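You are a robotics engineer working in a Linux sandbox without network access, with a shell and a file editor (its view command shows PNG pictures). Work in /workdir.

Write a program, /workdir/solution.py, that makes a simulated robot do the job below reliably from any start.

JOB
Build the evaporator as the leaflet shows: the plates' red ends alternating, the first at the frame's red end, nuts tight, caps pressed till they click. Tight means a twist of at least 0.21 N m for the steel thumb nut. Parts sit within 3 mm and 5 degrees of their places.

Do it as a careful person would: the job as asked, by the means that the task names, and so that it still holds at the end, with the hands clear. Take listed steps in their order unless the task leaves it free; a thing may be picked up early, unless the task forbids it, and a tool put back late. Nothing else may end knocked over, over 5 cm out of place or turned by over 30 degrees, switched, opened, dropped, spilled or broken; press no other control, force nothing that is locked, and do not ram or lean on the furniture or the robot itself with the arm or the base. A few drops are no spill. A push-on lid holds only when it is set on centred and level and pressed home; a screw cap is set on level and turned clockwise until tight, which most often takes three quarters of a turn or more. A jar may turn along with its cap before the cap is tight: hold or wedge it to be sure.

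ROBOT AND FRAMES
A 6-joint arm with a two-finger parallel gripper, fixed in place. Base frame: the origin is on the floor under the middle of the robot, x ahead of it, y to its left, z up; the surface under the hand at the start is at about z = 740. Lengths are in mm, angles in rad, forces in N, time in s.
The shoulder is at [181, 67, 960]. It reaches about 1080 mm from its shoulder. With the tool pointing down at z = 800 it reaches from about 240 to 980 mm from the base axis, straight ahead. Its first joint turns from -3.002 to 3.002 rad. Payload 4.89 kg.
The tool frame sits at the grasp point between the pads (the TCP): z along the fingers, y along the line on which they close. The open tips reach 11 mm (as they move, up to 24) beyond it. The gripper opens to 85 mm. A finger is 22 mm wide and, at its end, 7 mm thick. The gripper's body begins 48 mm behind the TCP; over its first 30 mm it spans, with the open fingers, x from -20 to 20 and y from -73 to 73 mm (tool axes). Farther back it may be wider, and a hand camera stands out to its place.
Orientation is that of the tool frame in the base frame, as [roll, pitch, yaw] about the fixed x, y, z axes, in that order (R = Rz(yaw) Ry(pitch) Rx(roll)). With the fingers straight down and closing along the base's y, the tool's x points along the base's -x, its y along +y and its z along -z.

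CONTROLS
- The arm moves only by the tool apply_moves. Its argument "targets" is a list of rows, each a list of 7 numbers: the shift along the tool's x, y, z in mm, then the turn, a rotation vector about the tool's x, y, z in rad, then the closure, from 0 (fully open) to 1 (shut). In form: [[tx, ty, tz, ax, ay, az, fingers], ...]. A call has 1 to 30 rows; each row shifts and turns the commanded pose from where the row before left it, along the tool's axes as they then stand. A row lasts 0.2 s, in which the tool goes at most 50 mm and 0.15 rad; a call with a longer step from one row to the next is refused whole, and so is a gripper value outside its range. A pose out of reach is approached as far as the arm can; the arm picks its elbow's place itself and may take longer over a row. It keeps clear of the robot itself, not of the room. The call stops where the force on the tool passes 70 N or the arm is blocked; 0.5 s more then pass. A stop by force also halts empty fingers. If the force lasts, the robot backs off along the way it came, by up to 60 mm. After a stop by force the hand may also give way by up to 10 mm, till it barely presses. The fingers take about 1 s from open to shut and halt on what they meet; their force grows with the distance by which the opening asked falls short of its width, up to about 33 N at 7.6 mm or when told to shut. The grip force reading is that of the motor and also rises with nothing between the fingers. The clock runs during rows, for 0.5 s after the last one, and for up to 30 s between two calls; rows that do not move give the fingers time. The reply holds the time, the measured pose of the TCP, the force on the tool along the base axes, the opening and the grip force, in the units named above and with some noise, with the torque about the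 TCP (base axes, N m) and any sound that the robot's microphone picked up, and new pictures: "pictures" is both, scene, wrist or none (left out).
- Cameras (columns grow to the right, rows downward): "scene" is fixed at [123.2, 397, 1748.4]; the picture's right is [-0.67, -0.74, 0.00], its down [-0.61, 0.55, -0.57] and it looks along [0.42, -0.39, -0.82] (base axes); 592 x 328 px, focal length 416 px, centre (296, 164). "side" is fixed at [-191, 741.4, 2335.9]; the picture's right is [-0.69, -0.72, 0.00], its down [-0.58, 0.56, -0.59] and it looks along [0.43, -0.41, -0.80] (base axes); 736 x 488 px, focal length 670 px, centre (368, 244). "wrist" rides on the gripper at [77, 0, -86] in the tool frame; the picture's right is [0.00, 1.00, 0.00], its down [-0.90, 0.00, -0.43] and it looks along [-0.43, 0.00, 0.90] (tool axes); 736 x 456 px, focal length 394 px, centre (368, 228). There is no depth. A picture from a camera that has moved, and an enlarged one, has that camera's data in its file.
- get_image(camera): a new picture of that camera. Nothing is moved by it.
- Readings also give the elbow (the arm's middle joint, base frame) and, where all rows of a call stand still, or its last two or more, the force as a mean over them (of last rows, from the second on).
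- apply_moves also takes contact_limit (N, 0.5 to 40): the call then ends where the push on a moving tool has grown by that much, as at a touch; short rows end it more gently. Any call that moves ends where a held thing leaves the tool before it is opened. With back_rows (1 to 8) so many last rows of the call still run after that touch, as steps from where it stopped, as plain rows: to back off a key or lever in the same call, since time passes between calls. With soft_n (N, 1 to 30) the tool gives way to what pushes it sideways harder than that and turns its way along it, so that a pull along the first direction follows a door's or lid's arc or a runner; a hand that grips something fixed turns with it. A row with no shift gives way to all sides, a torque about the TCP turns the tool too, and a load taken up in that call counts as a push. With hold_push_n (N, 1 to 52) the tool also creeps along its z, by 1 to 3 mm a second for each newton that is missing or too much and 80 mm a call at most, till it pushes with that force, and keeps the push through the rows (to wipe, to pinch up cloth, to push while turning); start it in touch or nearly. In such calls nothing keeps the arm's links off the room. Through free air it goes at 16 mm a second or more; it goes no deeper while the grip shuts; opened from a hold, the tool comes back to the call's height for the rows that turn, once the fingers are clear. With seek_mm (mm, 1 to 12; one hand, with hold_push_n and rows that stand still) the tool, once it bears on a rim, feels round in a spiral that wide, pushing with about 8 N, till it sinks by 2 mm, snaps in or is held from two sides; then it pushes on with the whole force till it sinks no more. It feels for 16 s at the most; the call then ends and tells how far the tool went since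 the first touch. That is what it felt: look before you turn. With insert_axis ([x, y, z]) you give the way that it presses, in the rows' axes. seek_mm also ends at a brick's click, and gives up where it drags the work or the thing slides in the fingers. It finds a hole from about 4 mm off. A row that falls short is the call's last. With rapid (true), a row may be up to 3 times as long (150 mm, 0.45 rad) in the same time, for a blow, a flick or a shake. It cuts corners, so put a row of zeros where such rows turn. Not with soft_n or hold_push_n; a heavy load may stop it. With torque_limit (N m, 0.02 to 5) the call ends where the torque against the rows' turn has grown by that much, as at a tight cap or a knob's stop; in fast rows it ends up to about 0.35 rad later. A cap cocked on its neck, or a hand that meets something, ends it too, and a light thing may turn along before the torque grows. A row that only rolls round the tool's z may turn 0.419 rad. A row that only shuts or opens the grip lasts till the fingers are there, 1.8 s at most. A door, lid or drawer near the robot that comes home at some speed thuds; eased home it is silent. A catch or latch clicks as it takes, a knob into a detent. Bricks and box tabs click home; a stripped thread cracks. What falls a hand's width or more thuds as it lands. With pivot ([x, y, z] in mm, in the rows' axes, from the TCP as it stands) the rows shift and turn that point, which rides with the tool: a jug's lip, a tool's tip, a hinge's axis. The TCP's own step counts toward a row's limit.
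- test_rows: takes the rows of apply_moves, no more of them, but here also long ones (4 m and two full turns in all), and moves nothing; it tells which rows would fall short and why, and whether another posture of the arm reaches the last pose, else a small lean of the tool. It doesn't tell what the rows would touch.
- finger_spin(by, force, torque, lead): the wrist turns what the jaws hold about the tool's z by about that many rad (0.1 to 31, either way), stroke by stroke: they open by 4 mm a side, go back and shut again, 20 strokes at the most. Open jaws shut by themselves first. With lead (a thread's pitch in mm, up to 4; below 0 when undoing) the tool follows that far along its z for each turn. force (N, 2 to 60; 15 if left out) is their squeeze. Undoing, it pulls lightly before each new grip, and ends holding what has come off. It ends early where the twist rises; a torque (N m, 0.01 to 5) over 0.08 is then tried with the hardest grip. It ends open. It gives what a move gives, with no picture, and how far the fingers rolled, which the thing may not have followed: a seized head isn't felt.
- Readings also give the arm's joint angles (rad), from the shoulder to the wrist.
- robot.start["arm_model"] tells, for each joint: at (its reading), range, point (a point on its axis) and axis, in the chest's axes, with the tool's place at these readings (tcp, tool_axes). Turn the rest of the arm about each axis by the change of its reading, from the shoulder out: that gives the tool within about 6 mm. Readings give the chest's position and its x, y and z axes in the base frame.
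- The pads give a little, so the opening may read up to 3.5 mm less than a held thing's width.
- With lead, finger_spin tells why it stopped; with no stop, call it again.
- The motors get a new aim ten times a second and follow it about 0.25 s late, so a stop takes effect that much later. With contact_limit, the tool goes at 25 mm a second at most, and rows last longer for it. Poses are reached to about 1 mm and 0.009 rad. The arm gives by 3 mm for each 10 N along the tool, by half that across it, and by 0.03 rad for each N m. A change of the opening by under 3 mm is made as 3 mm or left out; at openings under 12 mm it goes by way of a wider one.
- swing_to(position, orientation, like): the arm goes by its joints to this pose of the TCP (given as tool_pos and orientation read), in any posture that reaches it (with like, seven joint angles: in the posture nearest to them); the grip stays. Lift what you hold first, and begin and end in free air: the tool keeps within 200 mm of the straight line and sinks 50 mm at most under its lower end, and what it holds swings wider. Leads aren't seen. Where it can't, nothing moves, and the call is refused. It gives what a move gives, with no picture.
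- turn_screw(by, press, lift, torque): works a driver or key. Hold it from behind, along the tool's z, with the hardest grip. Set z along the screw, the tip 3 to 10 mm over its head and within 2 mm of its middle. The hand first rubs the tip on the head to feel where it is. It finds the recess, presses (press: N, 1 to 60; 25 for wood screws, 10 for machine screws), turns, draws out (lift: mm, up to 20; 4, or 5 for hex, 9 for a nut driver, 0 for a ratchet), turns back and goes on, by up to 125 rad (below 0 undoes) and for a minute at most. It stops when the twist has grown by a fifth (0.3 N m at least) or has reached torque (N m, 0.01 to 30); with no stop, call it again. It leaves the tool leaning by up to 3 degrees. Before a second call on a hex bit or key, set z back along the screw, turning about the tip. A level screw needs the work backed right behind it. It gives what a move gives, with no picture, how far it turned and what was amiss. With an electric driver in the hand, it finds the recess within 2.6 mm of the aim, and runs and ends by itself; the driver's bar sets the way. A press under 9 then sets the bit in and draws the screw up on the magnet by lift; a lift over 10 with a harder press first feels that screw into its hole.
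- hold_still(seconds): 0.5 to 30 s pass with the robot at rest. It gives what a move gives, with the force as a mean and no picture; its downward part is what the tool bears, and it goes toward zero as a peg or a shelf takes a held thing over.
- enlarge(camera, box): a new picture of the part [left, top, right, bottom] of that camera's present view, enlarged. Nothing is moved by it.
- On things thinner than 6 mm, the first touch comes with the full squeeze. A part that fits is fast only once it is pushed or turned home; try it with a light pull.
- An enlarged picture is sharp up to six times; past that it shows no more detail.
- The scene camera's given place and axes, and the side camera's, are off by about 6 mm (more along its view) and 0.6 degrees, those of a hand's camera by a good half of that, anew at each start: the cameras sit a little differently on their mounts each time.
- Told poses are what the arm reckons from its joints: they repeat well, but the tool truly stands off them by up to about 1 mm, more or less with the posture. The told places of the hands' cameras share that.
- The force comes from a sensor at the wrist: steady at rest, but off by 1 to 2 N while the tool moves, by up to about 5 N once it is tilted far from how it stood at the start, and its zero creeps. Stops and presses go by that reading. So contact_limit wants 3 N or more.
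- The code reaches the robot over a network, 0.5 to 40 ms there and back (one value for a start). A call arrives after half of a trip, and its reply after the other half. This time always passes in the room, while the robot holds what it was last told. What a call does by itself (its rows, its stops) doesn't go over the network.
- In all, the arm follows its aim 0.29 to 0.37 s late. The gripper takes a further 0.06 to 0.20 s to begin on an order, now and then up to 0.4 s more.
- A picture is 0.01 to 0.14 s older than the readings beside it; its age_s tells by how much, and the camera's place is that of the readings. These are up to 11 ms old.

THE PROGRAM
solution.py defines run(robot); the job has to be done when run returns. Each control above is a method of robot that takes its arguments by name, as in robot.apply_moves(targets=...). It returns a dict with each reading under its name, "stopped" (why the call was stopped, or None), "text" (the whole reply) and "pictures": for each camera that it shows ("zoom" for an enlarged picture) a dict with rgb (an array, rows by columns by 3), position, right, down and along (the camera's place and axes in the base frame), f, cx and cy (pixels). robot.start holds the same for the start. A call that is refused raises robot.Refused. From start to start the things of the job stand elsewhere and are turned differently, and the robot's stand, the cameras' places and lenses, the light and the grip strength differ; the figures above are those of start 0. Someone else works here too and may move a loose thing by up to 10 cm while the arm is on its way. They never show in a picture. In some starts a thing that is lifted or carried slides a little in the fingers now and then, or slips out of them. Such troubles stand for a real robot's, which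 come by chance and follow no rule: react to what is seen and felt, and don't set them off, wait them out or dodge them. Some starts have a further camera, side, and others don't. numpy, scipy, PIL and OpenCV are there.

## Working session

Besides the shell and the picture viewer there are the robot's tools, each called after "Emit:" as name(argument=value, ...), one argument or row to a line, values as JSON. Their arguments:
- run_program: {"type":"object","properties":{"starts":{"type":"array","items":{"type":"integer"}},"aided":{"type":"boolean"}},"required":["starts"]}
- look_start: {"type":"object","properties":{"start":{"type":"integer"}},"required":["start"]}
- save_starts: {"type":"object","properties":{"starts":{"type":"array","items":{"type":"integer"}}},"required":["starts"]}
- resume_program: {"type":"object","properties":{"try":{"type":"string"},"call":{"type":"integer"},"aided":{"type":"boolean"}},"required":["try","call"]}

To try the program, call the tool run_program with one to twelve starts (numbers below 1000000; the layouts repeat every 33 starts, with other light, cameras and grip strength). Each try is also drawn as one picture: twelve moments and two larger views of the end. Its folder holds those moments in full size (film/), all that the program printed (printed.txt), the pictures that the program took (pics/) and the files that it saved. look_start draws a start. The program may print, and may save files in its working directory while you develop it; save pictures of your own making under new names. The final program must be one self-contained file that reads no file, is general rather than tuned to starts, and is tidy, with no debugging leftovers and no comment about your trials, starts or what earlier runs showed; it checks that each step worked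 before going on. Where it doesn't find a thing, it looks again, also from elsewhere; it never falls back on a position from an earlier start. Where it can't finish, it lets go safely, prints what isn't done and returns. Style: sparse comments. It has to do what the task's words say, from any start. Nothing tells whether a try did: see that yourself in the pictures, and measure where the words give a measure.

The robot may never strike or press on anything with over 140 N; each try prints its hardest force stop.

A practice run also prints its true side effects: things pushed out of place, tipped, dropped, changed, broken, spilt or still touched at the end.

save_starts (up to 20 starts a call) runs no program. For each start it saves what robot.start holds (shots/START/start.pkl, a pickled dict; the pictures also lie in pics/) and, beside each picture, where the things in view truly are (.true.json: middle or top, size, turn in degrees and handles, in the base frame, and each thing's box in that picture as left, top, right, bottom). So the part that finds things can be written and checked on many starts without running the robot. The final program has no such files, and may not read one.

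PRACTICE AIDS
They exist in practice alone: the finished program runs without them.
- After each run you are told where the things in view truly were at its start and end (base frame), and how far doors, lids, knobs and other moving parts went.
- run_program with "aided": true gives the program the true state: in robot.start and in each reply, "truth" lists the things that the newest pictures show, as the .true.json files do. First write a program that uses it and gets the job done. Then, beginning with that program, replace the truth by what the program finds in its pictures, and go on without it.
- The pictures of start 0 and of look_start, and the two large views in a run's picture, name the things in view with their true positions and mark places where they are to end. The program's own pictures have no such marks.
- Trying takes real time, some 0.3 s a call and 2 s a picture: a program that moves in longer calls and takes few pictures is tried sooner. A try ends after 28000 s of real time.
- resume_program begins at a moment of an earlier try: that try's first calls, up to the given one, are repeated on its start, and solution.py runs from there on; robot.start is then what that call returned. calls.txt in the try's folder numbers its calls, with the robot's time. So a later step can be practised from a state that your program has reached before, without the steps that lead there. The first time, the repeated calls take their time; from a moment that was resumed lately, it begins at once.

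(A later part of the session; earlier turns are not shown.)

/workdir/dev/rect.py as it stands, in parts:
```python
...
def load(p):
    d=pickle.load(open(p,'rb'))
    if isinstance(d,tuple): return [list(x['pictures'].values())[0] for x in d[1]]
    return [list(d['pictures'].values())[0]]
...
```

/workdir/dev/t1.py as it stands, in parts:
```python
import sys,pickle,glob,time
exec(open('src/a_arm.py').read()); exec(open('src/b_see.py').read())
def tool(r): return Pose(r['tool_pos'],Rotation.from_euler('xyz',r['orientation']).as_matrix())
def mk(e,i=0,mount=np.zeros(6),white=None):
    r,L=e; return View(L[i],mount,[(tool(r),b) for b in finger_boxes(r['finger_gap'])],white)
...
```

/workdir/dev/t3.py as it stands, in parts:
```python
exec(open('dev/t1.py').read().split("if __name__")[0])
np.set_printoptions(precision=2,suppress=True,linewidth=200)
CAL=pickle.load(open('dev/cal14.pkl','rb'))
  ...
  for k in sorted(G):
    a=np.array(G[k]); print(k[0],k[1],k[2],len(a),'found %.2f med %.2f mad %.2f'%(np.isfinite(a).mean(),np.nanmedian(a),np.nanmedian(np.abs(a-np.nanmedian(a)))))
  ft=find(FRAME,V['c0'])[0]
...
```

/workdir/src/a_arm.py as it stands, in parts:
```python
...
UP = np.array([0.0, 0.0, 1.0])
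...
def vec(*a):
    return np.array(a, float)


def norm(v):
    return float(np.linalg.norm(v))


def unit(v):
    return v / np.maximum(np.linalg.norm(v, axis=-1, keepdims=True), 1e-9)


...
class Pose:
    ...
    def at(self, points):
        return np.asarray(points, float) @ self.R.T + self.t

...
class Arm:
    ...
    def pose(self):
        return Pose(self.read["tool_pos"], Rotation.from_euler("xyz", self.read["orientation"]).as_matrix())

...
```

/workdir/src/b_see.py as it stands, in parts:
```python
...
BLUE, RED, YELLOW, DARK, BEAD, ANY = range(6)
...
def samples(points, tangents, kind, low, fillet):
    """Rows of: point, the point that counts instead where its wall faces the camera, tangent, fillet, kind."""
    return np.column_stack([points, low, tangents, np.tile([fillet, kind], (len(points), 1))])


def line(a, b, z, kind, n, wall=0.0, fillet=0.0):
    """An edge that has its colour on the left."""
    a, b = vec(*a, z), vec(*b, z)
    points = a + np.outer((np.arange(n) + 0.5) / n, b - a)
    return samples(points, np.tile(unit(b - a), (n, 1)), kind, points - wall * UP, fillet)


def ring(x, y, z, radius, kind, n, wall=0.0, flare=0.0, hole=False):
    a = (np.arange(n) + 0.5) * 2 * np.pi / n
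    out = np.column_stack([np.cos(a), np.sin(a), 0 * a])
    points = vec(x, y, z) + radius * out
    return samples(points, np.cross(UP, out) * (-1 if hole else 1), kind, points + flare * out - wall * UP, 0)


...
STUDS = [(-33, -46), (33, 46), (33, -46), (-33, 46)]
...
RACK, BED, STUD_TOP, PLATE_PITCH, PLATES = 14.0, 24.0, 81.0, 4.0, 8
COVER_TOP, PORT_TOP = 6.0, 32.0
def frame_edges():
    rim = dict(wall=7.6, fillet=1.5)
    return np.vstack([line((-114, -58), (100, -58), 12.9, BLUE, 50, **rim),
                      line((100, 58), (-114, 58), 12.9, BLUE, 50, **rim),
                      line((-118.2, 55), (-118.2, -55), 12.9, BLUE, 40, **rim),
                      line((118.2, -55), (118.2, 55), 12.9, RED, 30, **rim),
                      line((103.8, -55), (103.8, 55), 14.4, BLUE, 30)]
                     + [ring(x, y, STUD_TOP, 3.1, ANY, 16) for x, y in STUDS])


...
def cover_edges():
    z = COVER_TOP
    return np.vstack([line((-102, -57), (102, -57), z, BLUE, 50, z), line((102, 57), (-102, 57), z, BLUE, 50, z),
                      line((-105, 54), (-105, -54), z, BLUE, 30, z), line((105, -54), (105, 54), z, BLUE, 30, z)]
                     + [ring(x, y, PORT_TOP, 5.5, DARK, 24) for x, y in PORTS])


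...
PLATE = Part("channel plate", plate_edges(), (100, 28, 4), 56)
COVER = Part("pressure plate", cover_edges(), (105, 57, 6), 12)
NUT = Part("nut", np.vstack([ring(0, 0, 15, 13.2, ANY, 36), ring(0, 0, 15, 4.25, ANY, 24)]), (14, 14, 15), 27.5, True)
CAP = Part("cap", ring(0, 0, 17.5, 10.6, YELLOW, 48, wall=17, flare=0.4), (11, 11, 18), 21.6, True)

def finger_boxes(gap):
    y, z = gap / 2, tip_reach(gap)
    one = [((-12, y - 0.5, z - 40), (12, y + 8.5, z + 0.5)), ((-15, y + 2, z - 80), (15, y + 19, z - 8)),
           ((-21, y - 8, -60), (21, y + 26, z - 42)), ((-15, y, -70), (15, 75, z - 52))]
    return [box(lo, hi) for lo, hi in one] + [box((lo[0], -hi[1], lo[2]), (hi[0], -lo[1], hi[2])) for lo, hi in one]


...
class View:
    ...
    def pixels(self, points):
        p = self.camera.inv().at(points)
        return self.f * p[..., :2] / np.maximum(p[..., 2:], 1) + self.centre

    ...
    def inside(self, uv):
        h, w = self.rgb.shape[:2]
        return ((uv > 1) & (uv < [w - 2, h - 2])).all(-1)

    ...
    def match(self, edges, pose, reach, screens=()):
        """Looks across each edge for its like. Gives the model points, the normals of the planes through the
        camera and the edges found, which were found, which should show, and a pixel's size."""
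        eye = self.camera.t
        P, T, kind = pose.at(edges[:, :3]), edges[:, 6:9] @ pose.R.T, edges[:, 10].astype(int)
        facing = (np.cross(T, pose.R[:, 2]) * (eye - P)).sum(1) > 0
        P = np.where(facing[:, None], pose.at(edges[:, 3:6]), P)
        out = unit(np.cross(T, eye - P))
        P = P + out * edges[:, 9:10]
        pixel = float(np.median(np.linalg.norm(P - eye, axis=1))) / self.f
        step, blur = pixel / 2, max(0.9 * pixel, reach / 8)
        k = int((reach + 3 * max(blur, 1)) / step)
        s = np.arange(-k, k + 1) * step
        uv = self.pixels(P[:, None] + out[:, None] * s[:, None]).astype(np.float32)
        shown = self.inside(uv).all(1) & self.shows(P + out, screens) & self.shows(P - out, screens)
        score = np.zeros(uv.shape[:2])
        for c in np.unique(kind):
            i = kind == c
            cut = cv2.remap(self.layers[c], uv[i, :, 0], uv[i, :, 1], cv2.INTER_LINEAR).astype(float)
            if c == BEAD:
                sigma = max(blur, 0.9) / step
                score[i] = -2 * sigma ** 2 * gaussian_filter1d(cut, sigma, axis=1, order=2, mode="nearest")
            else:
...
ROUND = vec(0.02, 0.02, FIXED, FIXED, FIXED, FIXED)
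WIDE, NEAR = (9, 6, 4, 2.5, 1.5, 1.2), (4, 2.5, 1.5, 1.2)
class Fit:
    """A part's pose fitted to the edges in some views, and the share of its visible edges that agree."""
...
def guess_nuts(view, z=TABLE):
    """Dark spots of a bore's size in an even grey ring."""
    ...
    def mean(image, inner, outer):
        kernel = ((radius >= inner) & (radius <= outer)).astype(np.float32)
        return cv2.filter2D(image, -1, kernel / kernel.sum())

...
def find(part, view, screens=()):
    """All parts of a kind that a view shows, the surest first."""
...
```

View /workdir/m1.png

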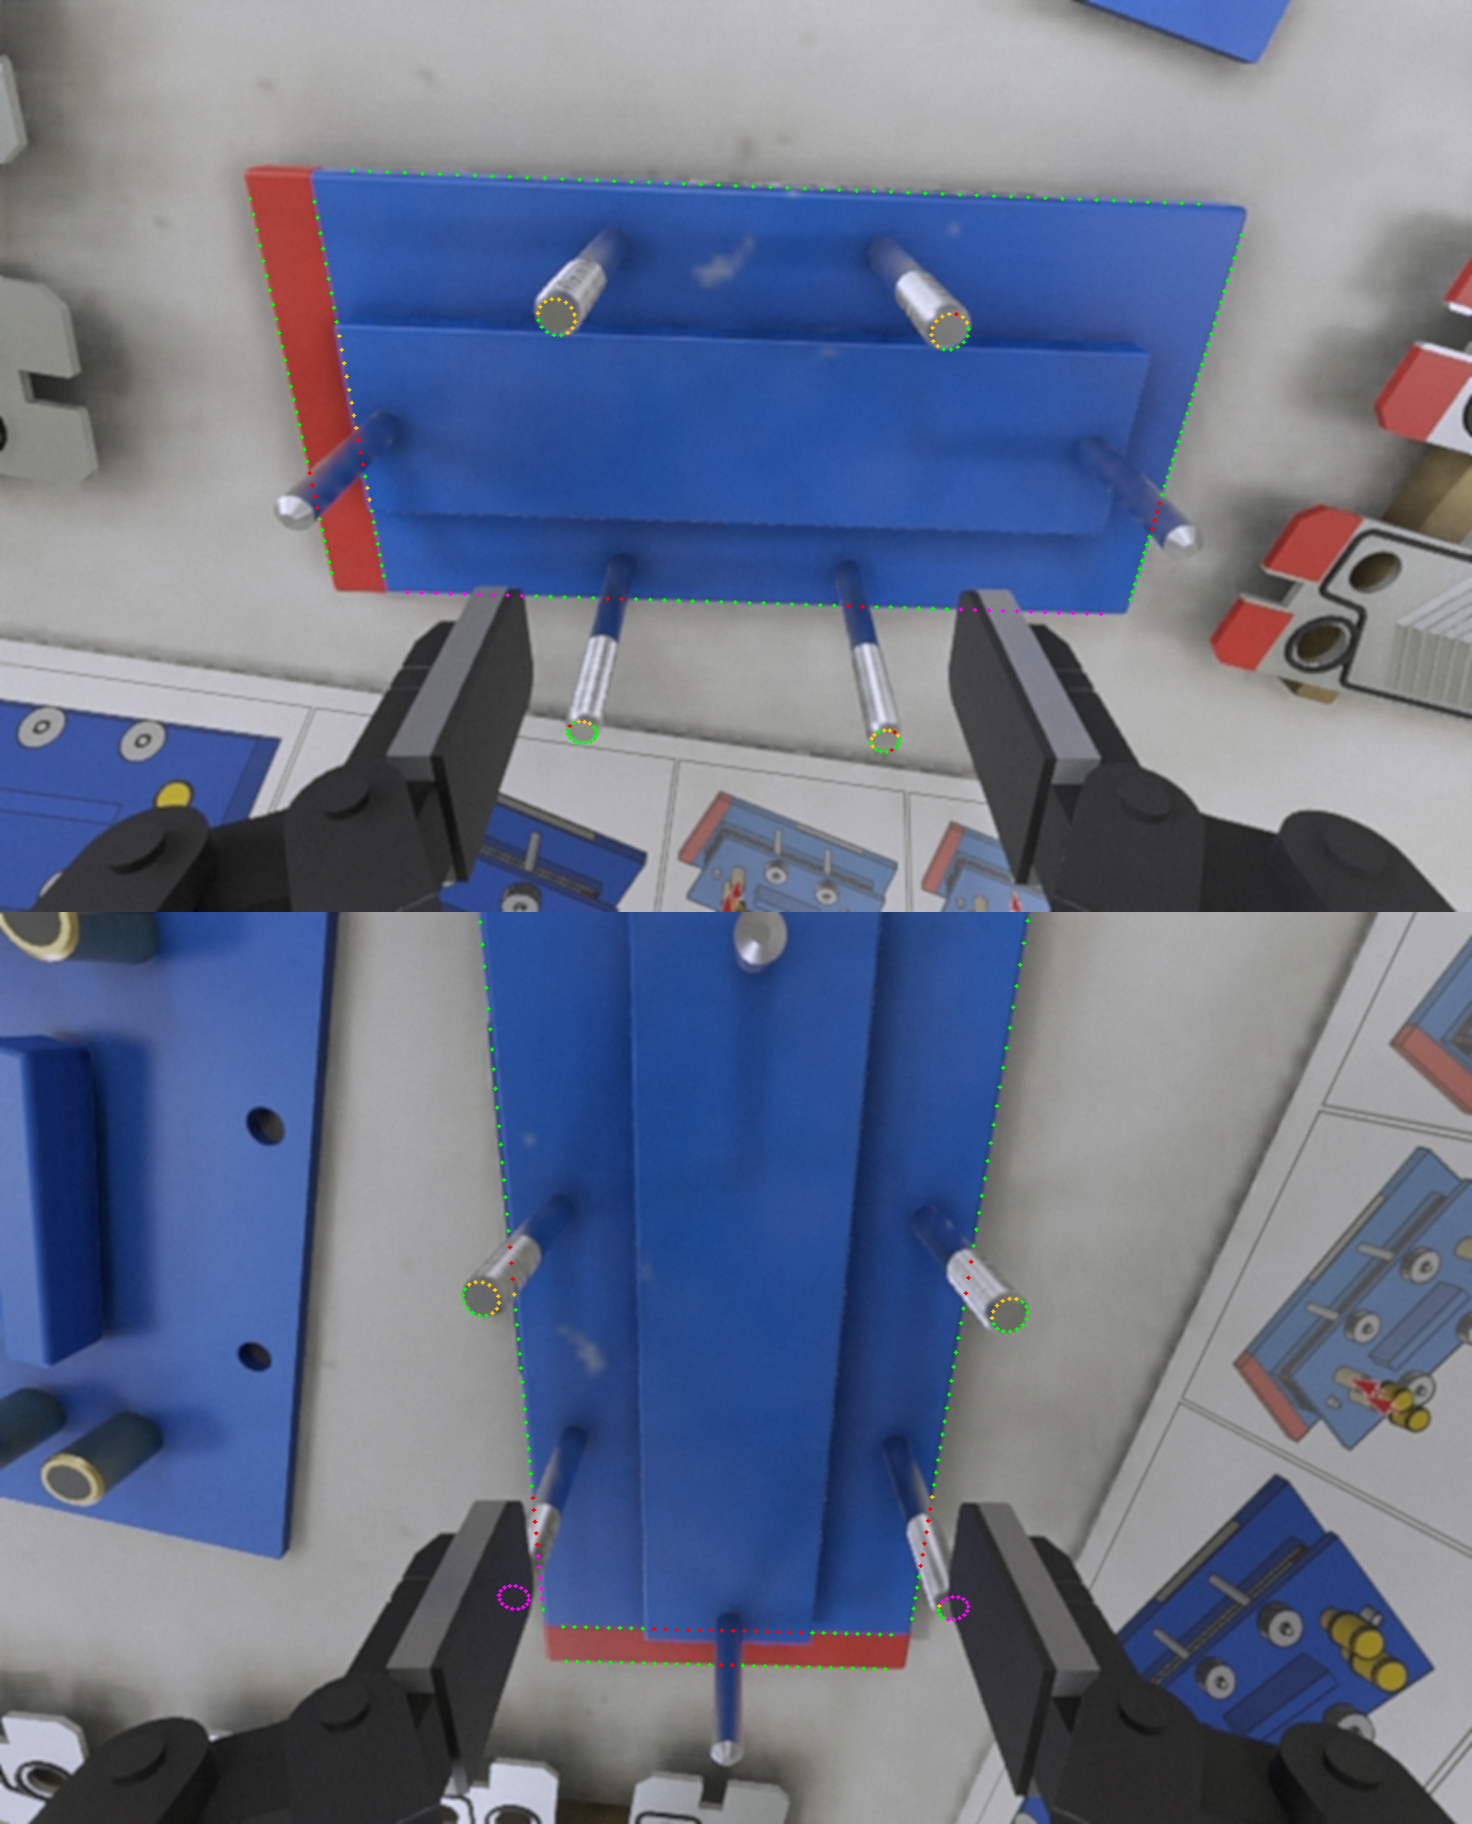

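```bash
cd /workdir && python3 - <<'EOF'
s=open('src/b_see.py').read()
s=s.replace('''    """Rows of: point, the point that counts instead where its wall faces the camera, tangent, fillet, kind."""''','''    """Rows of: point, the point that counts instead where its wall faces the camera (NaN: none), tangent, fillet, kind."""''')
s=s.replace('''                      line((-118.2, 55), (-118.2, -55), 12.9, BLUE, 40, **rim),
                      line((118.2, -55), (118.2, 55), 12.9, RED, 30, **rim),
                      line((103.8, -55), (103.8, 55), 14.4, BLUE, 30)]
                     + [ring(x, y, STUD_TOP, 3.1, ANY, 16) for x, y in STUDS])''','''                      line((-118.1, 56), (-118.1, -56), 12.9, BLUE, 56, **rim),
                      line((118.3, -56), (118.3, 56), 12.9, RED, 36, **rim),
                      line((103.75, -56), (103.75, -32), 14.4, BLUE, 10), line((103.75, 32), (103.75, 56), 14.4, BLUE, 10)]
                     + [ring(x, y, STUD_TOP, 3.15, ANY, 20, wall=np.nan) for x, y in STUDS])''')
s=s.replace('''    z = COVER_TOP
    return np.vstack([line((-102, -57), (102, -57), z, BLUE, 50, z), line((102, 57), (-102, 57), z, BLUE, 50, z),
                      line((-105, 54), (-105, -54), z, BLUE, 30, z), line((105, -54), (105, 54), z, BLUE, 30, z)]
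''','''    corners = [(-105, -57), (105, -57), (105, 57), (-105, 57)]
    return np.vstack([line(a, b, COVER_TOP, BLUE, int(norm(vec(*a) - b) / 4), wall=np.nan)
                      for a, b in zip(corners, corners[1:] + corners)]
''')
s=s.replace('''        P = np.where(facing[:, None], pose.at(edges[:, 3:6]), P)
''','''        usable = ~facing | np.isfinite(edges[:, 5])
        P = np.where((facing & usable)[:, None], pose.at(edges[:, 3:6]), P)
''')
s=s.replace("shown = self.inside(uv).all(1) &","shown = usable & self.inside(uv).all(1) &")
open('src/b_see.py','w').write(s)
EOF
cat > dev/t4.py <<'EOF'
exec(open('dev/t3.py').read().split("if __name__")[0])
G={}
for f in sorted(CAL):
    d=pickle.load(open(f,'rb')); out=f[9:17]
    for k,part,groups in (('nut0',NUT,[36,24]),('nut1',NUT,[36,24]),('cap0',CAP,[48]),('channel0',PLATE,[40,28,16,12,45,45]),('channel1',PLATE,[40,28,16,12,45,45])):
        v=mk(d[k],0,CAL[f]); L=find(part,v); p=tool(d[k][0]).t
        L=sorted(L,key=lambda x:norm((x.pose.t-p)[:2]))
        if not L: out+=' MISSING'; continue
        ft=L[0]; out+=' | %s %.2f %s'%(len(L),ft.share,(ft.pose.t-p*[1,1,0]).round(1))
        if part.round:
            v=mk(d[k],1,CAL[f],v.white); f2=Fit(part,ft.pose,[v],ROUND,NEAR[1:]); out+=' z%.2f'%norm(f2.pose.t-ft.pose.t); ft=f2
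        gi=np.repeat(range(len(groups)),groups)
        P,n,found,shown,pix=v.match(part.edges,ft.pose,1.2); r=-(n*(P-v.camera.t)).sum(1)
        T=part.edges[:,6:9]@ft.pose.R.T; w=unit(v.camera.t-P); face=(np.cross(T,UP)*w).sum(1)
        for g,a,ff,s,e in zip(gi,face,found,shown,r):
            if s: G.setdefault((part.name,g,int(np.digitize(a,[-.2,0,.2])) if part.round else 0),[]).append(e if ff else np.nan)
    print(out)
for k in sorted(G):
    a=np.array(G[k]); print(k[0],k[1],k[2],len(a),'found %.2f med %.2f mad %.2f'%(np.isfinite(a).mean(),np.nanmedian(a),np.nanmedian(np.abs(a-np.nanmedian(a)))))
EOF
python3 dev/t4.py 2>&1 | sed 's/np.float64//g'
```

```text
Traceback (most recent call last):
  File "/workdir/dev/t4.py", line 1, in <module>
    exec(open('dev/t3.py').read().split("if __name__")[0])
    ~~~~^^^^^^^^^^^^^^^^^^^^^^^^^^^^^^^^^^^^^^^^^^^^^^^^^^
  File "<string>", line 1
    exec(open('dev/t1.py').read().split("
                                        ^
SyntaxError: unterminated string literal (detected at line 1)
```

```bash
cd /workdir && cat > dev/lib.py <<'EOF'
import sys,pickle,glob,time,os
for _f in sorted(glob.glob('/workdir/src/*.py')): exec(compile(open(_f).read(),_f,'exec'))
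np.set_printoptions(precision=2,suppress=True,linewidth=200,legacy='1.25')
def tool(r): return Pose(r['tool_pos'],Rotation.from_euler('xyz',r['orientation']).as_matrix())
def mk(e,i=0,mount=np.zeros(6),white=None):
    r,L=e; return View(L[i],mount,[(tool(r),b) for b in finger_boxes(r['finger_gap'])],white)
NAMES={FRAME:'frame',PLATE:'channel',COVER:'pressure',NUT:'nut',CAP:'cap'}
CAL=pickle.load(open('/workdir/dev/cal14.pkl','rb'))
def draw(v,fit,reach=1.5,sc=2,screens=(),im=None):
    if im is None: im=cv2.resize(np.clip(v.rgb[:,:,::-1]*150,0,255).astype(np.uint8),None,fx=sc,fy=sc,interpolation=cv2.INTER_CUBIC)
    if fit is None: return im
    P,n,found,shown,pix=v.match(fit.part.edges,fit.pose,reach,screens); r=(n*(P-v.camera.t)).sum(1)
    for p,f,s,e in zip(v.pixels(P),found,shown,r):
        if np.abs(p).max()<5000: cv2.circle(im,(int((p[0]+.5)*sc*4),int((p[1]+.5)*sc*4)),5,(255,0,255) if not s else (0,0,255) if not f else (0,255,0) if abs(e)<max(.45,.7*pix) else (0,200,255),-1,cv2.LINE_AA,2)
    return im
def sheet(I,n=2,name='/workdir/m1.png',size=None):
    I=[cv2.resize(i,size or I[0].shape[1::-1],interpolation=cv2.INTER_AREA) for i in I]; I+=[I[0]*0]*(-len(I)%n)
    cv2.imwrite(name,np.vstack([np.hstack(I[i:i+n]) for i in range(0,len(I),n)]))
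EOF
sed -i '1s/.*/from lib import */' dev/t4.py; python3 dev/t4.py
```

```text
start1/d | 1 0.82 [  1.2  -0.1 740. ] z0.02 | 4 0.78 [  0.8  -0.1 740. ] z0.09 | 2 0.88 [  0.4  -0.6 740. ] z0.05 | 2 0.99 [  0.3  -0.1 753.8] | 2 0.99 [  0.3   0.3 754.1]
start11/ | 2 0.75 [ -1.4   1.2 740. ] z0.09 | 2 0.80 [ -1.    0.9 740. ] z0.16 | 3 0.92 [  1.6  -1.  740. ] z0.09 | 2 0.99 [ -0.5   0.6 754.1] | 2 0.98 [  1.3   0.2 754.1]
start12/ | 2 0.92 [ -0.5  -0.9 740. ] z0.13 | 3 0.77 [ -0.   -0.8 740. ] z0.14 | 4 0.96 [ -2.8   0.7 740. ] z0.19 | 2 0.99 [ -0.4  -0.1 754. ] | 2 0.99 [ -0.3  -0.8 754. ]
start16/ | 4 0.73 [  0.3  -0.4 740. ] z0.19 | 3 0.63 [ -0.3  -0.5 740. ] z0.32 | 4 1.00 [-12.1 -11.5 740. ] z0.22 | 2 0.99 [ -0.2   0.3 754. ] | 2 0.98 [  1.1   0.  754.2]
start19/ | 4 0.97 [  0.4   0.8 740. ] z0.03 | 2 0.68 [  0.1   2.4 740. ] z0.04 | 2 0.96 [ -0.5   2.1 740. ] z0.12 | 2 0.95 [ -0.6   1.7 753.5] | 2 0.97 [ -0.2  -0.4 753.5]
start2/d | 1 0.84 [ 73.5 -47.7 740. ] z0.00 | 1 0.97 [ 16.7 103.9 740. ] z0.00 | 2 0.96 [  1.7  -0.4 740. ] z0.15 | 2 0.98 [  0.1  -0.7 753.7] | 2 0.99 [ -0.    0.4 753.7]
start20/ | 3 0.65 [  0.2   0.4 740. ] z0.05 | 3 0.70 [  0.1   0.  740. ] z0.01 | 3 1.00 [  1.3  -1.2 740. ] z0.14 | 2 0.97 [  0.2  -0.2 754. ] | 2 0.95 [  0.8  -0.  754.2]
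start26/ | 2 0.87 [ -1.    0.3 740. ] z0.01 | 3 0.70 [ -0.8   0.8 740. ] z0.07 | 3 0.92 [  0.4  -0.1 740. ] z0.17 | 2 0.99 [  1.1   0.6 754.1] | 2 0.99 [  0.5   0.2 754.4]
start3/d | 3 0.90 [  0.3  -0.5 740. ] z0.09 | 3 0.78 [  0.4  -0.5 740. ] z0.11 | 4 0.96 [  1.6   0.3 740. ] z0.19 | 2 0.98 [ -0.7   0.8 754. ] | 2 0.99 [ -0.1  -0.4 754.1]
start32/ | 2 0.68 [  0.5  -0.7 740. ] z0.10 | 3 0.68 [  0.2  -0.  740. ] z0.04 | 2 1.00 [ -0.9   0.5 740. ] z0.20 | 2 0.96 [  0.3  -0.1 754.8] | 2 0.97 [  0.5   0.7 754.7]
start4/d | 2 0.78 [  0.8  -2.6 740. ] z0.18 | 2 0.64 [ 66.3 -62.7 740. ] z0.00 | 3 1.00 [ -1.5   0.7 740. ] z0.10 | 2 0.98 [  1.4  -1.3 754.4] | 2 0.97 [ -0.1  -0.4 754.4]
start9/d | 1 0.95 [  62.5 -149.6  740. ] z0.00 | 2 0.68 [ 19.   87.6 740. ] z0.00 | 1 0.94 [ -1.6   3.2 740. ] z0.08 | 2 0.98 [  0.2   0.5 754.3] | 2 0.99 [ -1.1   0.4 753.9]
cap 0 0 204 found 1.00 med 0.26 mad 0.03
cap 0 1 110 found 1.00 med 0.16 mad 0.02
cap 0 2 130 found 1.00 med 0.35 mad 0.06
cap 0 3 132 found 1.00 med 0.21 mad 0.04
channel plate 0 0 960 found 1.00 med -0.02 mad 0.05
channel plate 1 0 672 found 1.00 med -0.02 mad 0.05
channel plate 2 0 384 found 1.00 med 0.05 mad 0.05
channel plate 3 0 288 found 1.00 med 0.05 mad 0.06
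channel plate 4 0 1080 found 1.00 med -0.03 mad 0.06
channel plate 5 0 1080 found 0.98 med 0.01 mad 0.07
nut 0 0 248 found 0.89 med 0.19 mad 0.03
nut 0 1 131 found 0.76 med 0.26 mad 0.08
nut 0 2 146 found 0.77 med 0.23 mad 0.04
nut 0 3 159 found 0.70 med 0.24 mad 0.03
nut 1 0 145 found 0.99 med 0.07 mad 0.03
nut 1 1 91 found 1.00 med 0.08 mad 0.02
nut 1 2 91 found 1.00 med 0.10 mad 0.03
nut 1 3 129 found 1.00 med 0.10 mad 0.03
```

```bash
cd /workdir && sed -i 's/ring(0, 0, 15, 13.2, ANY, 36), ring(0, 0, 15, 4.25, ANY, 24)/ring(0, 0, 15, 13.42, ANY, 36), ring(0, 0, 15, 4.33, ANY, 24)/; s/ring(0, 0, 17.5, 10.6, YELLOW, 48, wall=17, flare=0.4)/ring(0, 0, 17.5, 10.85, YELLOW, 48, wall=17, flare=0.4)/' src/b_see.py && cat > dev/t5.py <<'EOF'
from lib import *
I=[]
for s,k in ((2,'nut0'),(2,'nut1'),(4,'nut1'),(9,'nut0'),(9,'nut1'),(16,'nut1')):
    f=f'runs/014_start{s}/data.pkl'; d=pickle.load(open(f,'rb')); v=mk(d[k],0,CAL[f]); p=tool(d[k][0]).t
    G=[g for g in guess_nuts(v)]; g=min(G,key=lambda g:norm((g.t-p)[:2]))
    ft=Fit(NUT,g,[v],ROUND,NEAR[1:]); print(s,k,len(G),(g.t-p)[:2],ft.share,ft.count,ft.firmness)
    I.append(draw(v,ft,sc=4)[440:1040,1072:1872])
sheet(I,3,size=(520,390))
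EOF
python3 dev/t5.py
```

```text
2 nut0 14 [ 0.15 -0.32] 0.31666666666666665 19 7.356195800195705
2 nut1 14 [0.03 0.5 ] 0.26666666666666666 16 4.793809591497952
4 nut1 14 [1.66 0.17] 0.45 27 11.729533201548502
9 nut0 14 [1.19 0.16] 0.55 33 14.657501016184819
9 nut1 14 [-0.01 -0.14] 0.55 33 10.91900154071189
16 nut1 14 [-1.69 -0.21] 0.7333333333333333 44 18.32395030306947
```

View /workdir/m1.png

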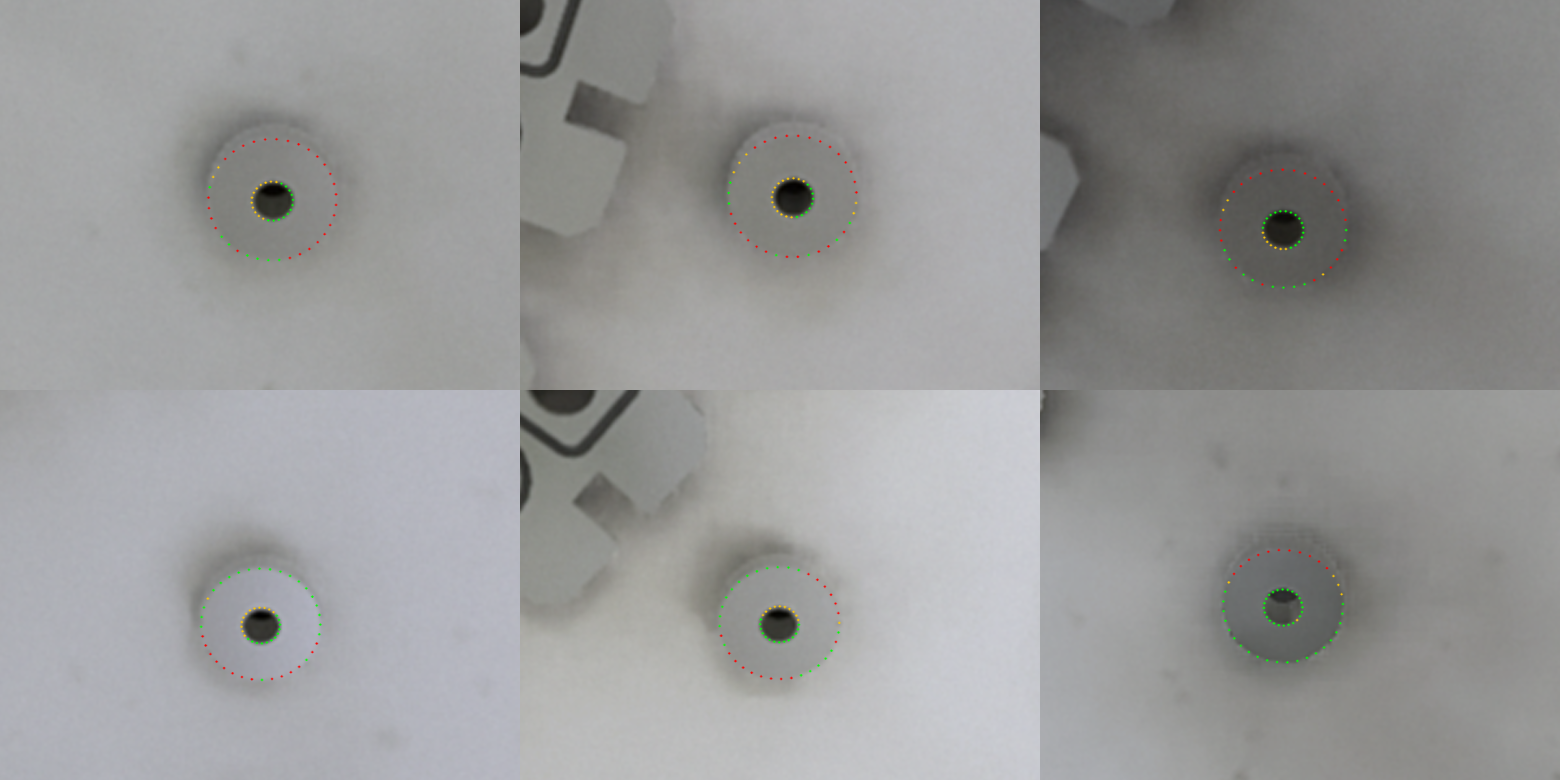

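```bash
cd /workdir && ls && ls src dev runs | head -150 && cat src/a_arm.py
```

```text
dev
dump.py
m.png
m1.png
m2.png
mont.py
pics
runs
shots
solution.py
src
start0
dev:
base.py
cal0.npy
cal14.pkl
dbg.py
e10.py
e11.py
e12.py
e2.py
e3.py
e4.py
e5.py
e6.py
e7.py
e8.py
e9.py
fit1.py
fit2.py
fit3.py
fit4.py
lib.py
rect.py
sheet.py
show.py
t1.py
t2.py
t3.py
t4.py
t5.py
tops.py
vis0.py

runs:
003_start0
004_start0
005_start0
006_start0
007_start0
008_start0
009_start0
010_start0
011_start0
012_start0
013_start0
014_start1
014_start11
014_start12
014_start16
014_start19
014_start2
014_start20
014_start26
014_start3
014_start32
014_start4
014_start9

src:
a_arm.py
b_see.py
"""Builds the plate evaporator: channel plates, pressure plate, thumb nuts and port caps."""
import cv2
import numpy as np
from scipy.ndimage import gaussian_filter1d
from scipy.optimize import least_squares
from scipy.spatial.transform import Rotation

TABLE = 740.0
UP = np.array([0.0, 0.0, 1.0])
FULL_GAP = 85.3


class Failed(Exception):
    pass


# ---------------------------------------------------------------- geometry

def vec(*a):
    return np.array(a, float)


def norm(v):
    return float(np.linalg.norm(v))


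def unit(v):
    return v / np.maximum(np.linalg.norm(v, axis=-1, keepdims=True), 1e-9)


def rotv(v):
    return Rotation.from_rotvec(v).as_matrix()


def turn_of(R):
    return Rotation.from_matrix(R).as_rotvec()


def rotz(a):
    return rotv(a * UP)


def wrap(a):
    return (a + np.pi) % (2 * np.pi) - np.pi


def down(yaw, pitch=0.0):
    """Tool axes with the fingers down; the camera looks towards yaw, and pitch swings the tips that way."""
    return rotz(yaw) @ rotv([0, -pitch, 0]) @ np.diag([-1.0, 1.0, -1.0])


class Pose:
    def __init__(self, t, R=np.eye(3)):
        self.t, self.R = np.array(t, float), R

    def __matmul__(self, other):
        return Pose(self.at(other.t), self.R @ other.R)

    def at(self, points):
        return np.asarray(points, float) @ self.R.T + self.t

    def inv(self):
        return Pose(-self.R.T @ self.t, self.R.T)

    def shifted(self, by):
        return Pose(self.t + by, self.R)

    @property
    def yaw(self):
        return float(np.arctan2(self.R[1, 0], self.R[0, 0]))


def flat(x, y, z, yaw=0.0):
    return Pose([x, y, z], rotz(yaw))


def tip_reach(gap):
    """How far the fingertips stand beyond the TCP at an opening."""
    return np.sqrt(57.15 ** 2 - (gap / 2 - 5.2) ** 2) - 33.1


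# ---------------------------------------------------------------- the arm

class Arm:
    WRIST_BACK, WRIST_LINK, WRIST_SIDE, STRETCH, ROLL_LIMIT = 242.0, 100.0, 134.0, 813.0, 2.98

    def __init__(self, robot):
        self.robot, self.read = robot, robot.start
        chest = Pose(self.read["chest position"], np.array(self.read["chest axes"], float).T)
        self.base = chest.at(self.read["arm_model"]["point"][0])
        self.closure = float(np.clip(1 - self.gap / FULL_GAP, 0, 1))
        self.aim = self.pose
        self.sounds = []

    @property
    def pose(self):
        return Pose(self.read["tool_pos"], Rotation.from_euler("xyz", self.read["orientation"]).as_matrix())

    @property
    def gap(self):
        return self.read["finger_gap"]

    @property
    def force(self):
        return np.array(self.read.get("mean force", self.read["force"]), float)

    def bearing(self, point):
        d = point - self.base
        return float(np.arctan2(d[1], d[0]))

    def wrist(self, point, z):
        """The wrist's centre, and the axes that the last joint's angle is counted from."""
        centre = point - self.WRIST_BACK * z
        a = self.bearing(centre) - np.arcsin(min(1.0, self.WRIST_SIDE / norm((centre - self.base)[:2])))
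        side = vec(-np.sin(a), np.cos(a), 0)
        out = unit(np.cross(z, side))
        return centre, out, np.cross(out, z), side

    def roll(self, pose):
        _, out, across, _ = self.wrist(pose.t, pose.R[:, 2])
        return float(np.arctan2(pose.R[:, 0] @ across, -pose.R[:, 0] @ out))

    def rolled(self, point, z, roll):
        _, out, across, _ = self.wrist(point, z)
        x = across * np.sin(roll) - out * np.cos(roll)
        return Pose(point, np.column_stack([x, np.cross(z, x), z]))

    def forearm_end(self, pose):
        centre, out, _, side = self.wrist(pose.t, pose.R[:, 2])
        return centre - self.WRIST_LINK * out - self.WRIST_SIDE * side

    def reaches(self, pose):
        d = self.forearm_end(pose) - self.base
        return norm(d) < self.STRETCH and norm(d[:2]) > 230 and abs(self.roll(pose)) < self.ROLL_LIMIT

    def note(self, reply):
        self.read = reply
        self.sounds += [str(v) for k, v in reply.items() if "sound" in k or "hear" in k]

    def rows(self, rows, **options):
        """Runs rows; tells whether all of them ran in full."""
        rows = [[float(v) for v in row] for row in rows]
        for i in range(0, len(rows), 30):
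            self.note(self.robot.apply_moves(targets=rows[i:i + 30], **options))
            if self.read["stopped"] or any(k.startswith("out of reach") for k in self.read):
                return False
        return True

    def leg(self, start, goal, step):
        """Rows along a straight line, with the last joint turning evenly so that it stays in range."""
        z0, z1, r0, r1 = start.R[:, 2], goal.R[:, 2], self.roll(start), self.roll(goal)
        n = int(max(1, np.ceil(norm(goal.t - start.t) / step)))
        while True:
            path = [self.rolled(start.t + (goal.t - start.t) * s, unit(z0 + (z1 - z0) * s), r0 + (r1 - r0) * s)
                    for s in np.arange(1, n) / n]
            steps = [a.inv() @ b for a, b in zip([start] + path, path + [goal])]
            rows = [[*s.t, *turn_of(s.R), self.closure] for s in steps]
            most = max(norm(row[3:6]) for row in rows)
            if most < 0.145:
                return rows
            n = max(n + 1, int(n * most / 0.145))

    def move(self, *goals, step=45.0, gap=None, rest=1, **options):
        if gap is not None:
            self.closure = float(np.clip(1 - gap / FULL_GAP, 0, 1))
        start = self.aim
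        rows = [row for a, b in zip((start,) + goals, goals) for row in self.leg(a, b, step)]
        done = self.rows(rows + [[0] * 6 + [self.closure]] * rest, **options)
        goal, now = goals[-1], self.pose
        if not done and "contact_limit" in options and len(goals) == 1:
            way = unit(goal.t - start.t)
            self.aim = Pose(start.t + way * (way @ (now.t - start.t)), goal.R)
        elif not done:
            self.aim = now
        elif options:
            self.aim = goal
        else:
            self.aim = Pose((goal.t + now.t) / 2, rotv(0.3 * turn_of(now.R @ goal.R.T)) @ goal.R)
        return done

    def settle(self, goal, **options):
        """Moves, and repeats the move until the reading agrees with the goal."""
        for slack in (0.4, 0.5, 0.6, 0.7, 0.8, 0.9):
            if not self.move(goal, **options):
                return False
            now = self.pose
            if norm((now.t - goal.t)[:2]) < slack and abs(turn_of(now.R @ goal.R.T)[2]) < 0.0055:
                break
        return True

    def grip(self, gap):
        self.closure = float(np.clip(1 - gap / FULL_GAP, 0, 1))
        self.rows([[0] * 6 + [self.closure]] * 3)

    def spin(self, **options):
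        self.note(self.robot.finger_spin(**options))
        self.aim, self.closure = self.pose, float(1 - self.gap / FULL_GAP)
```

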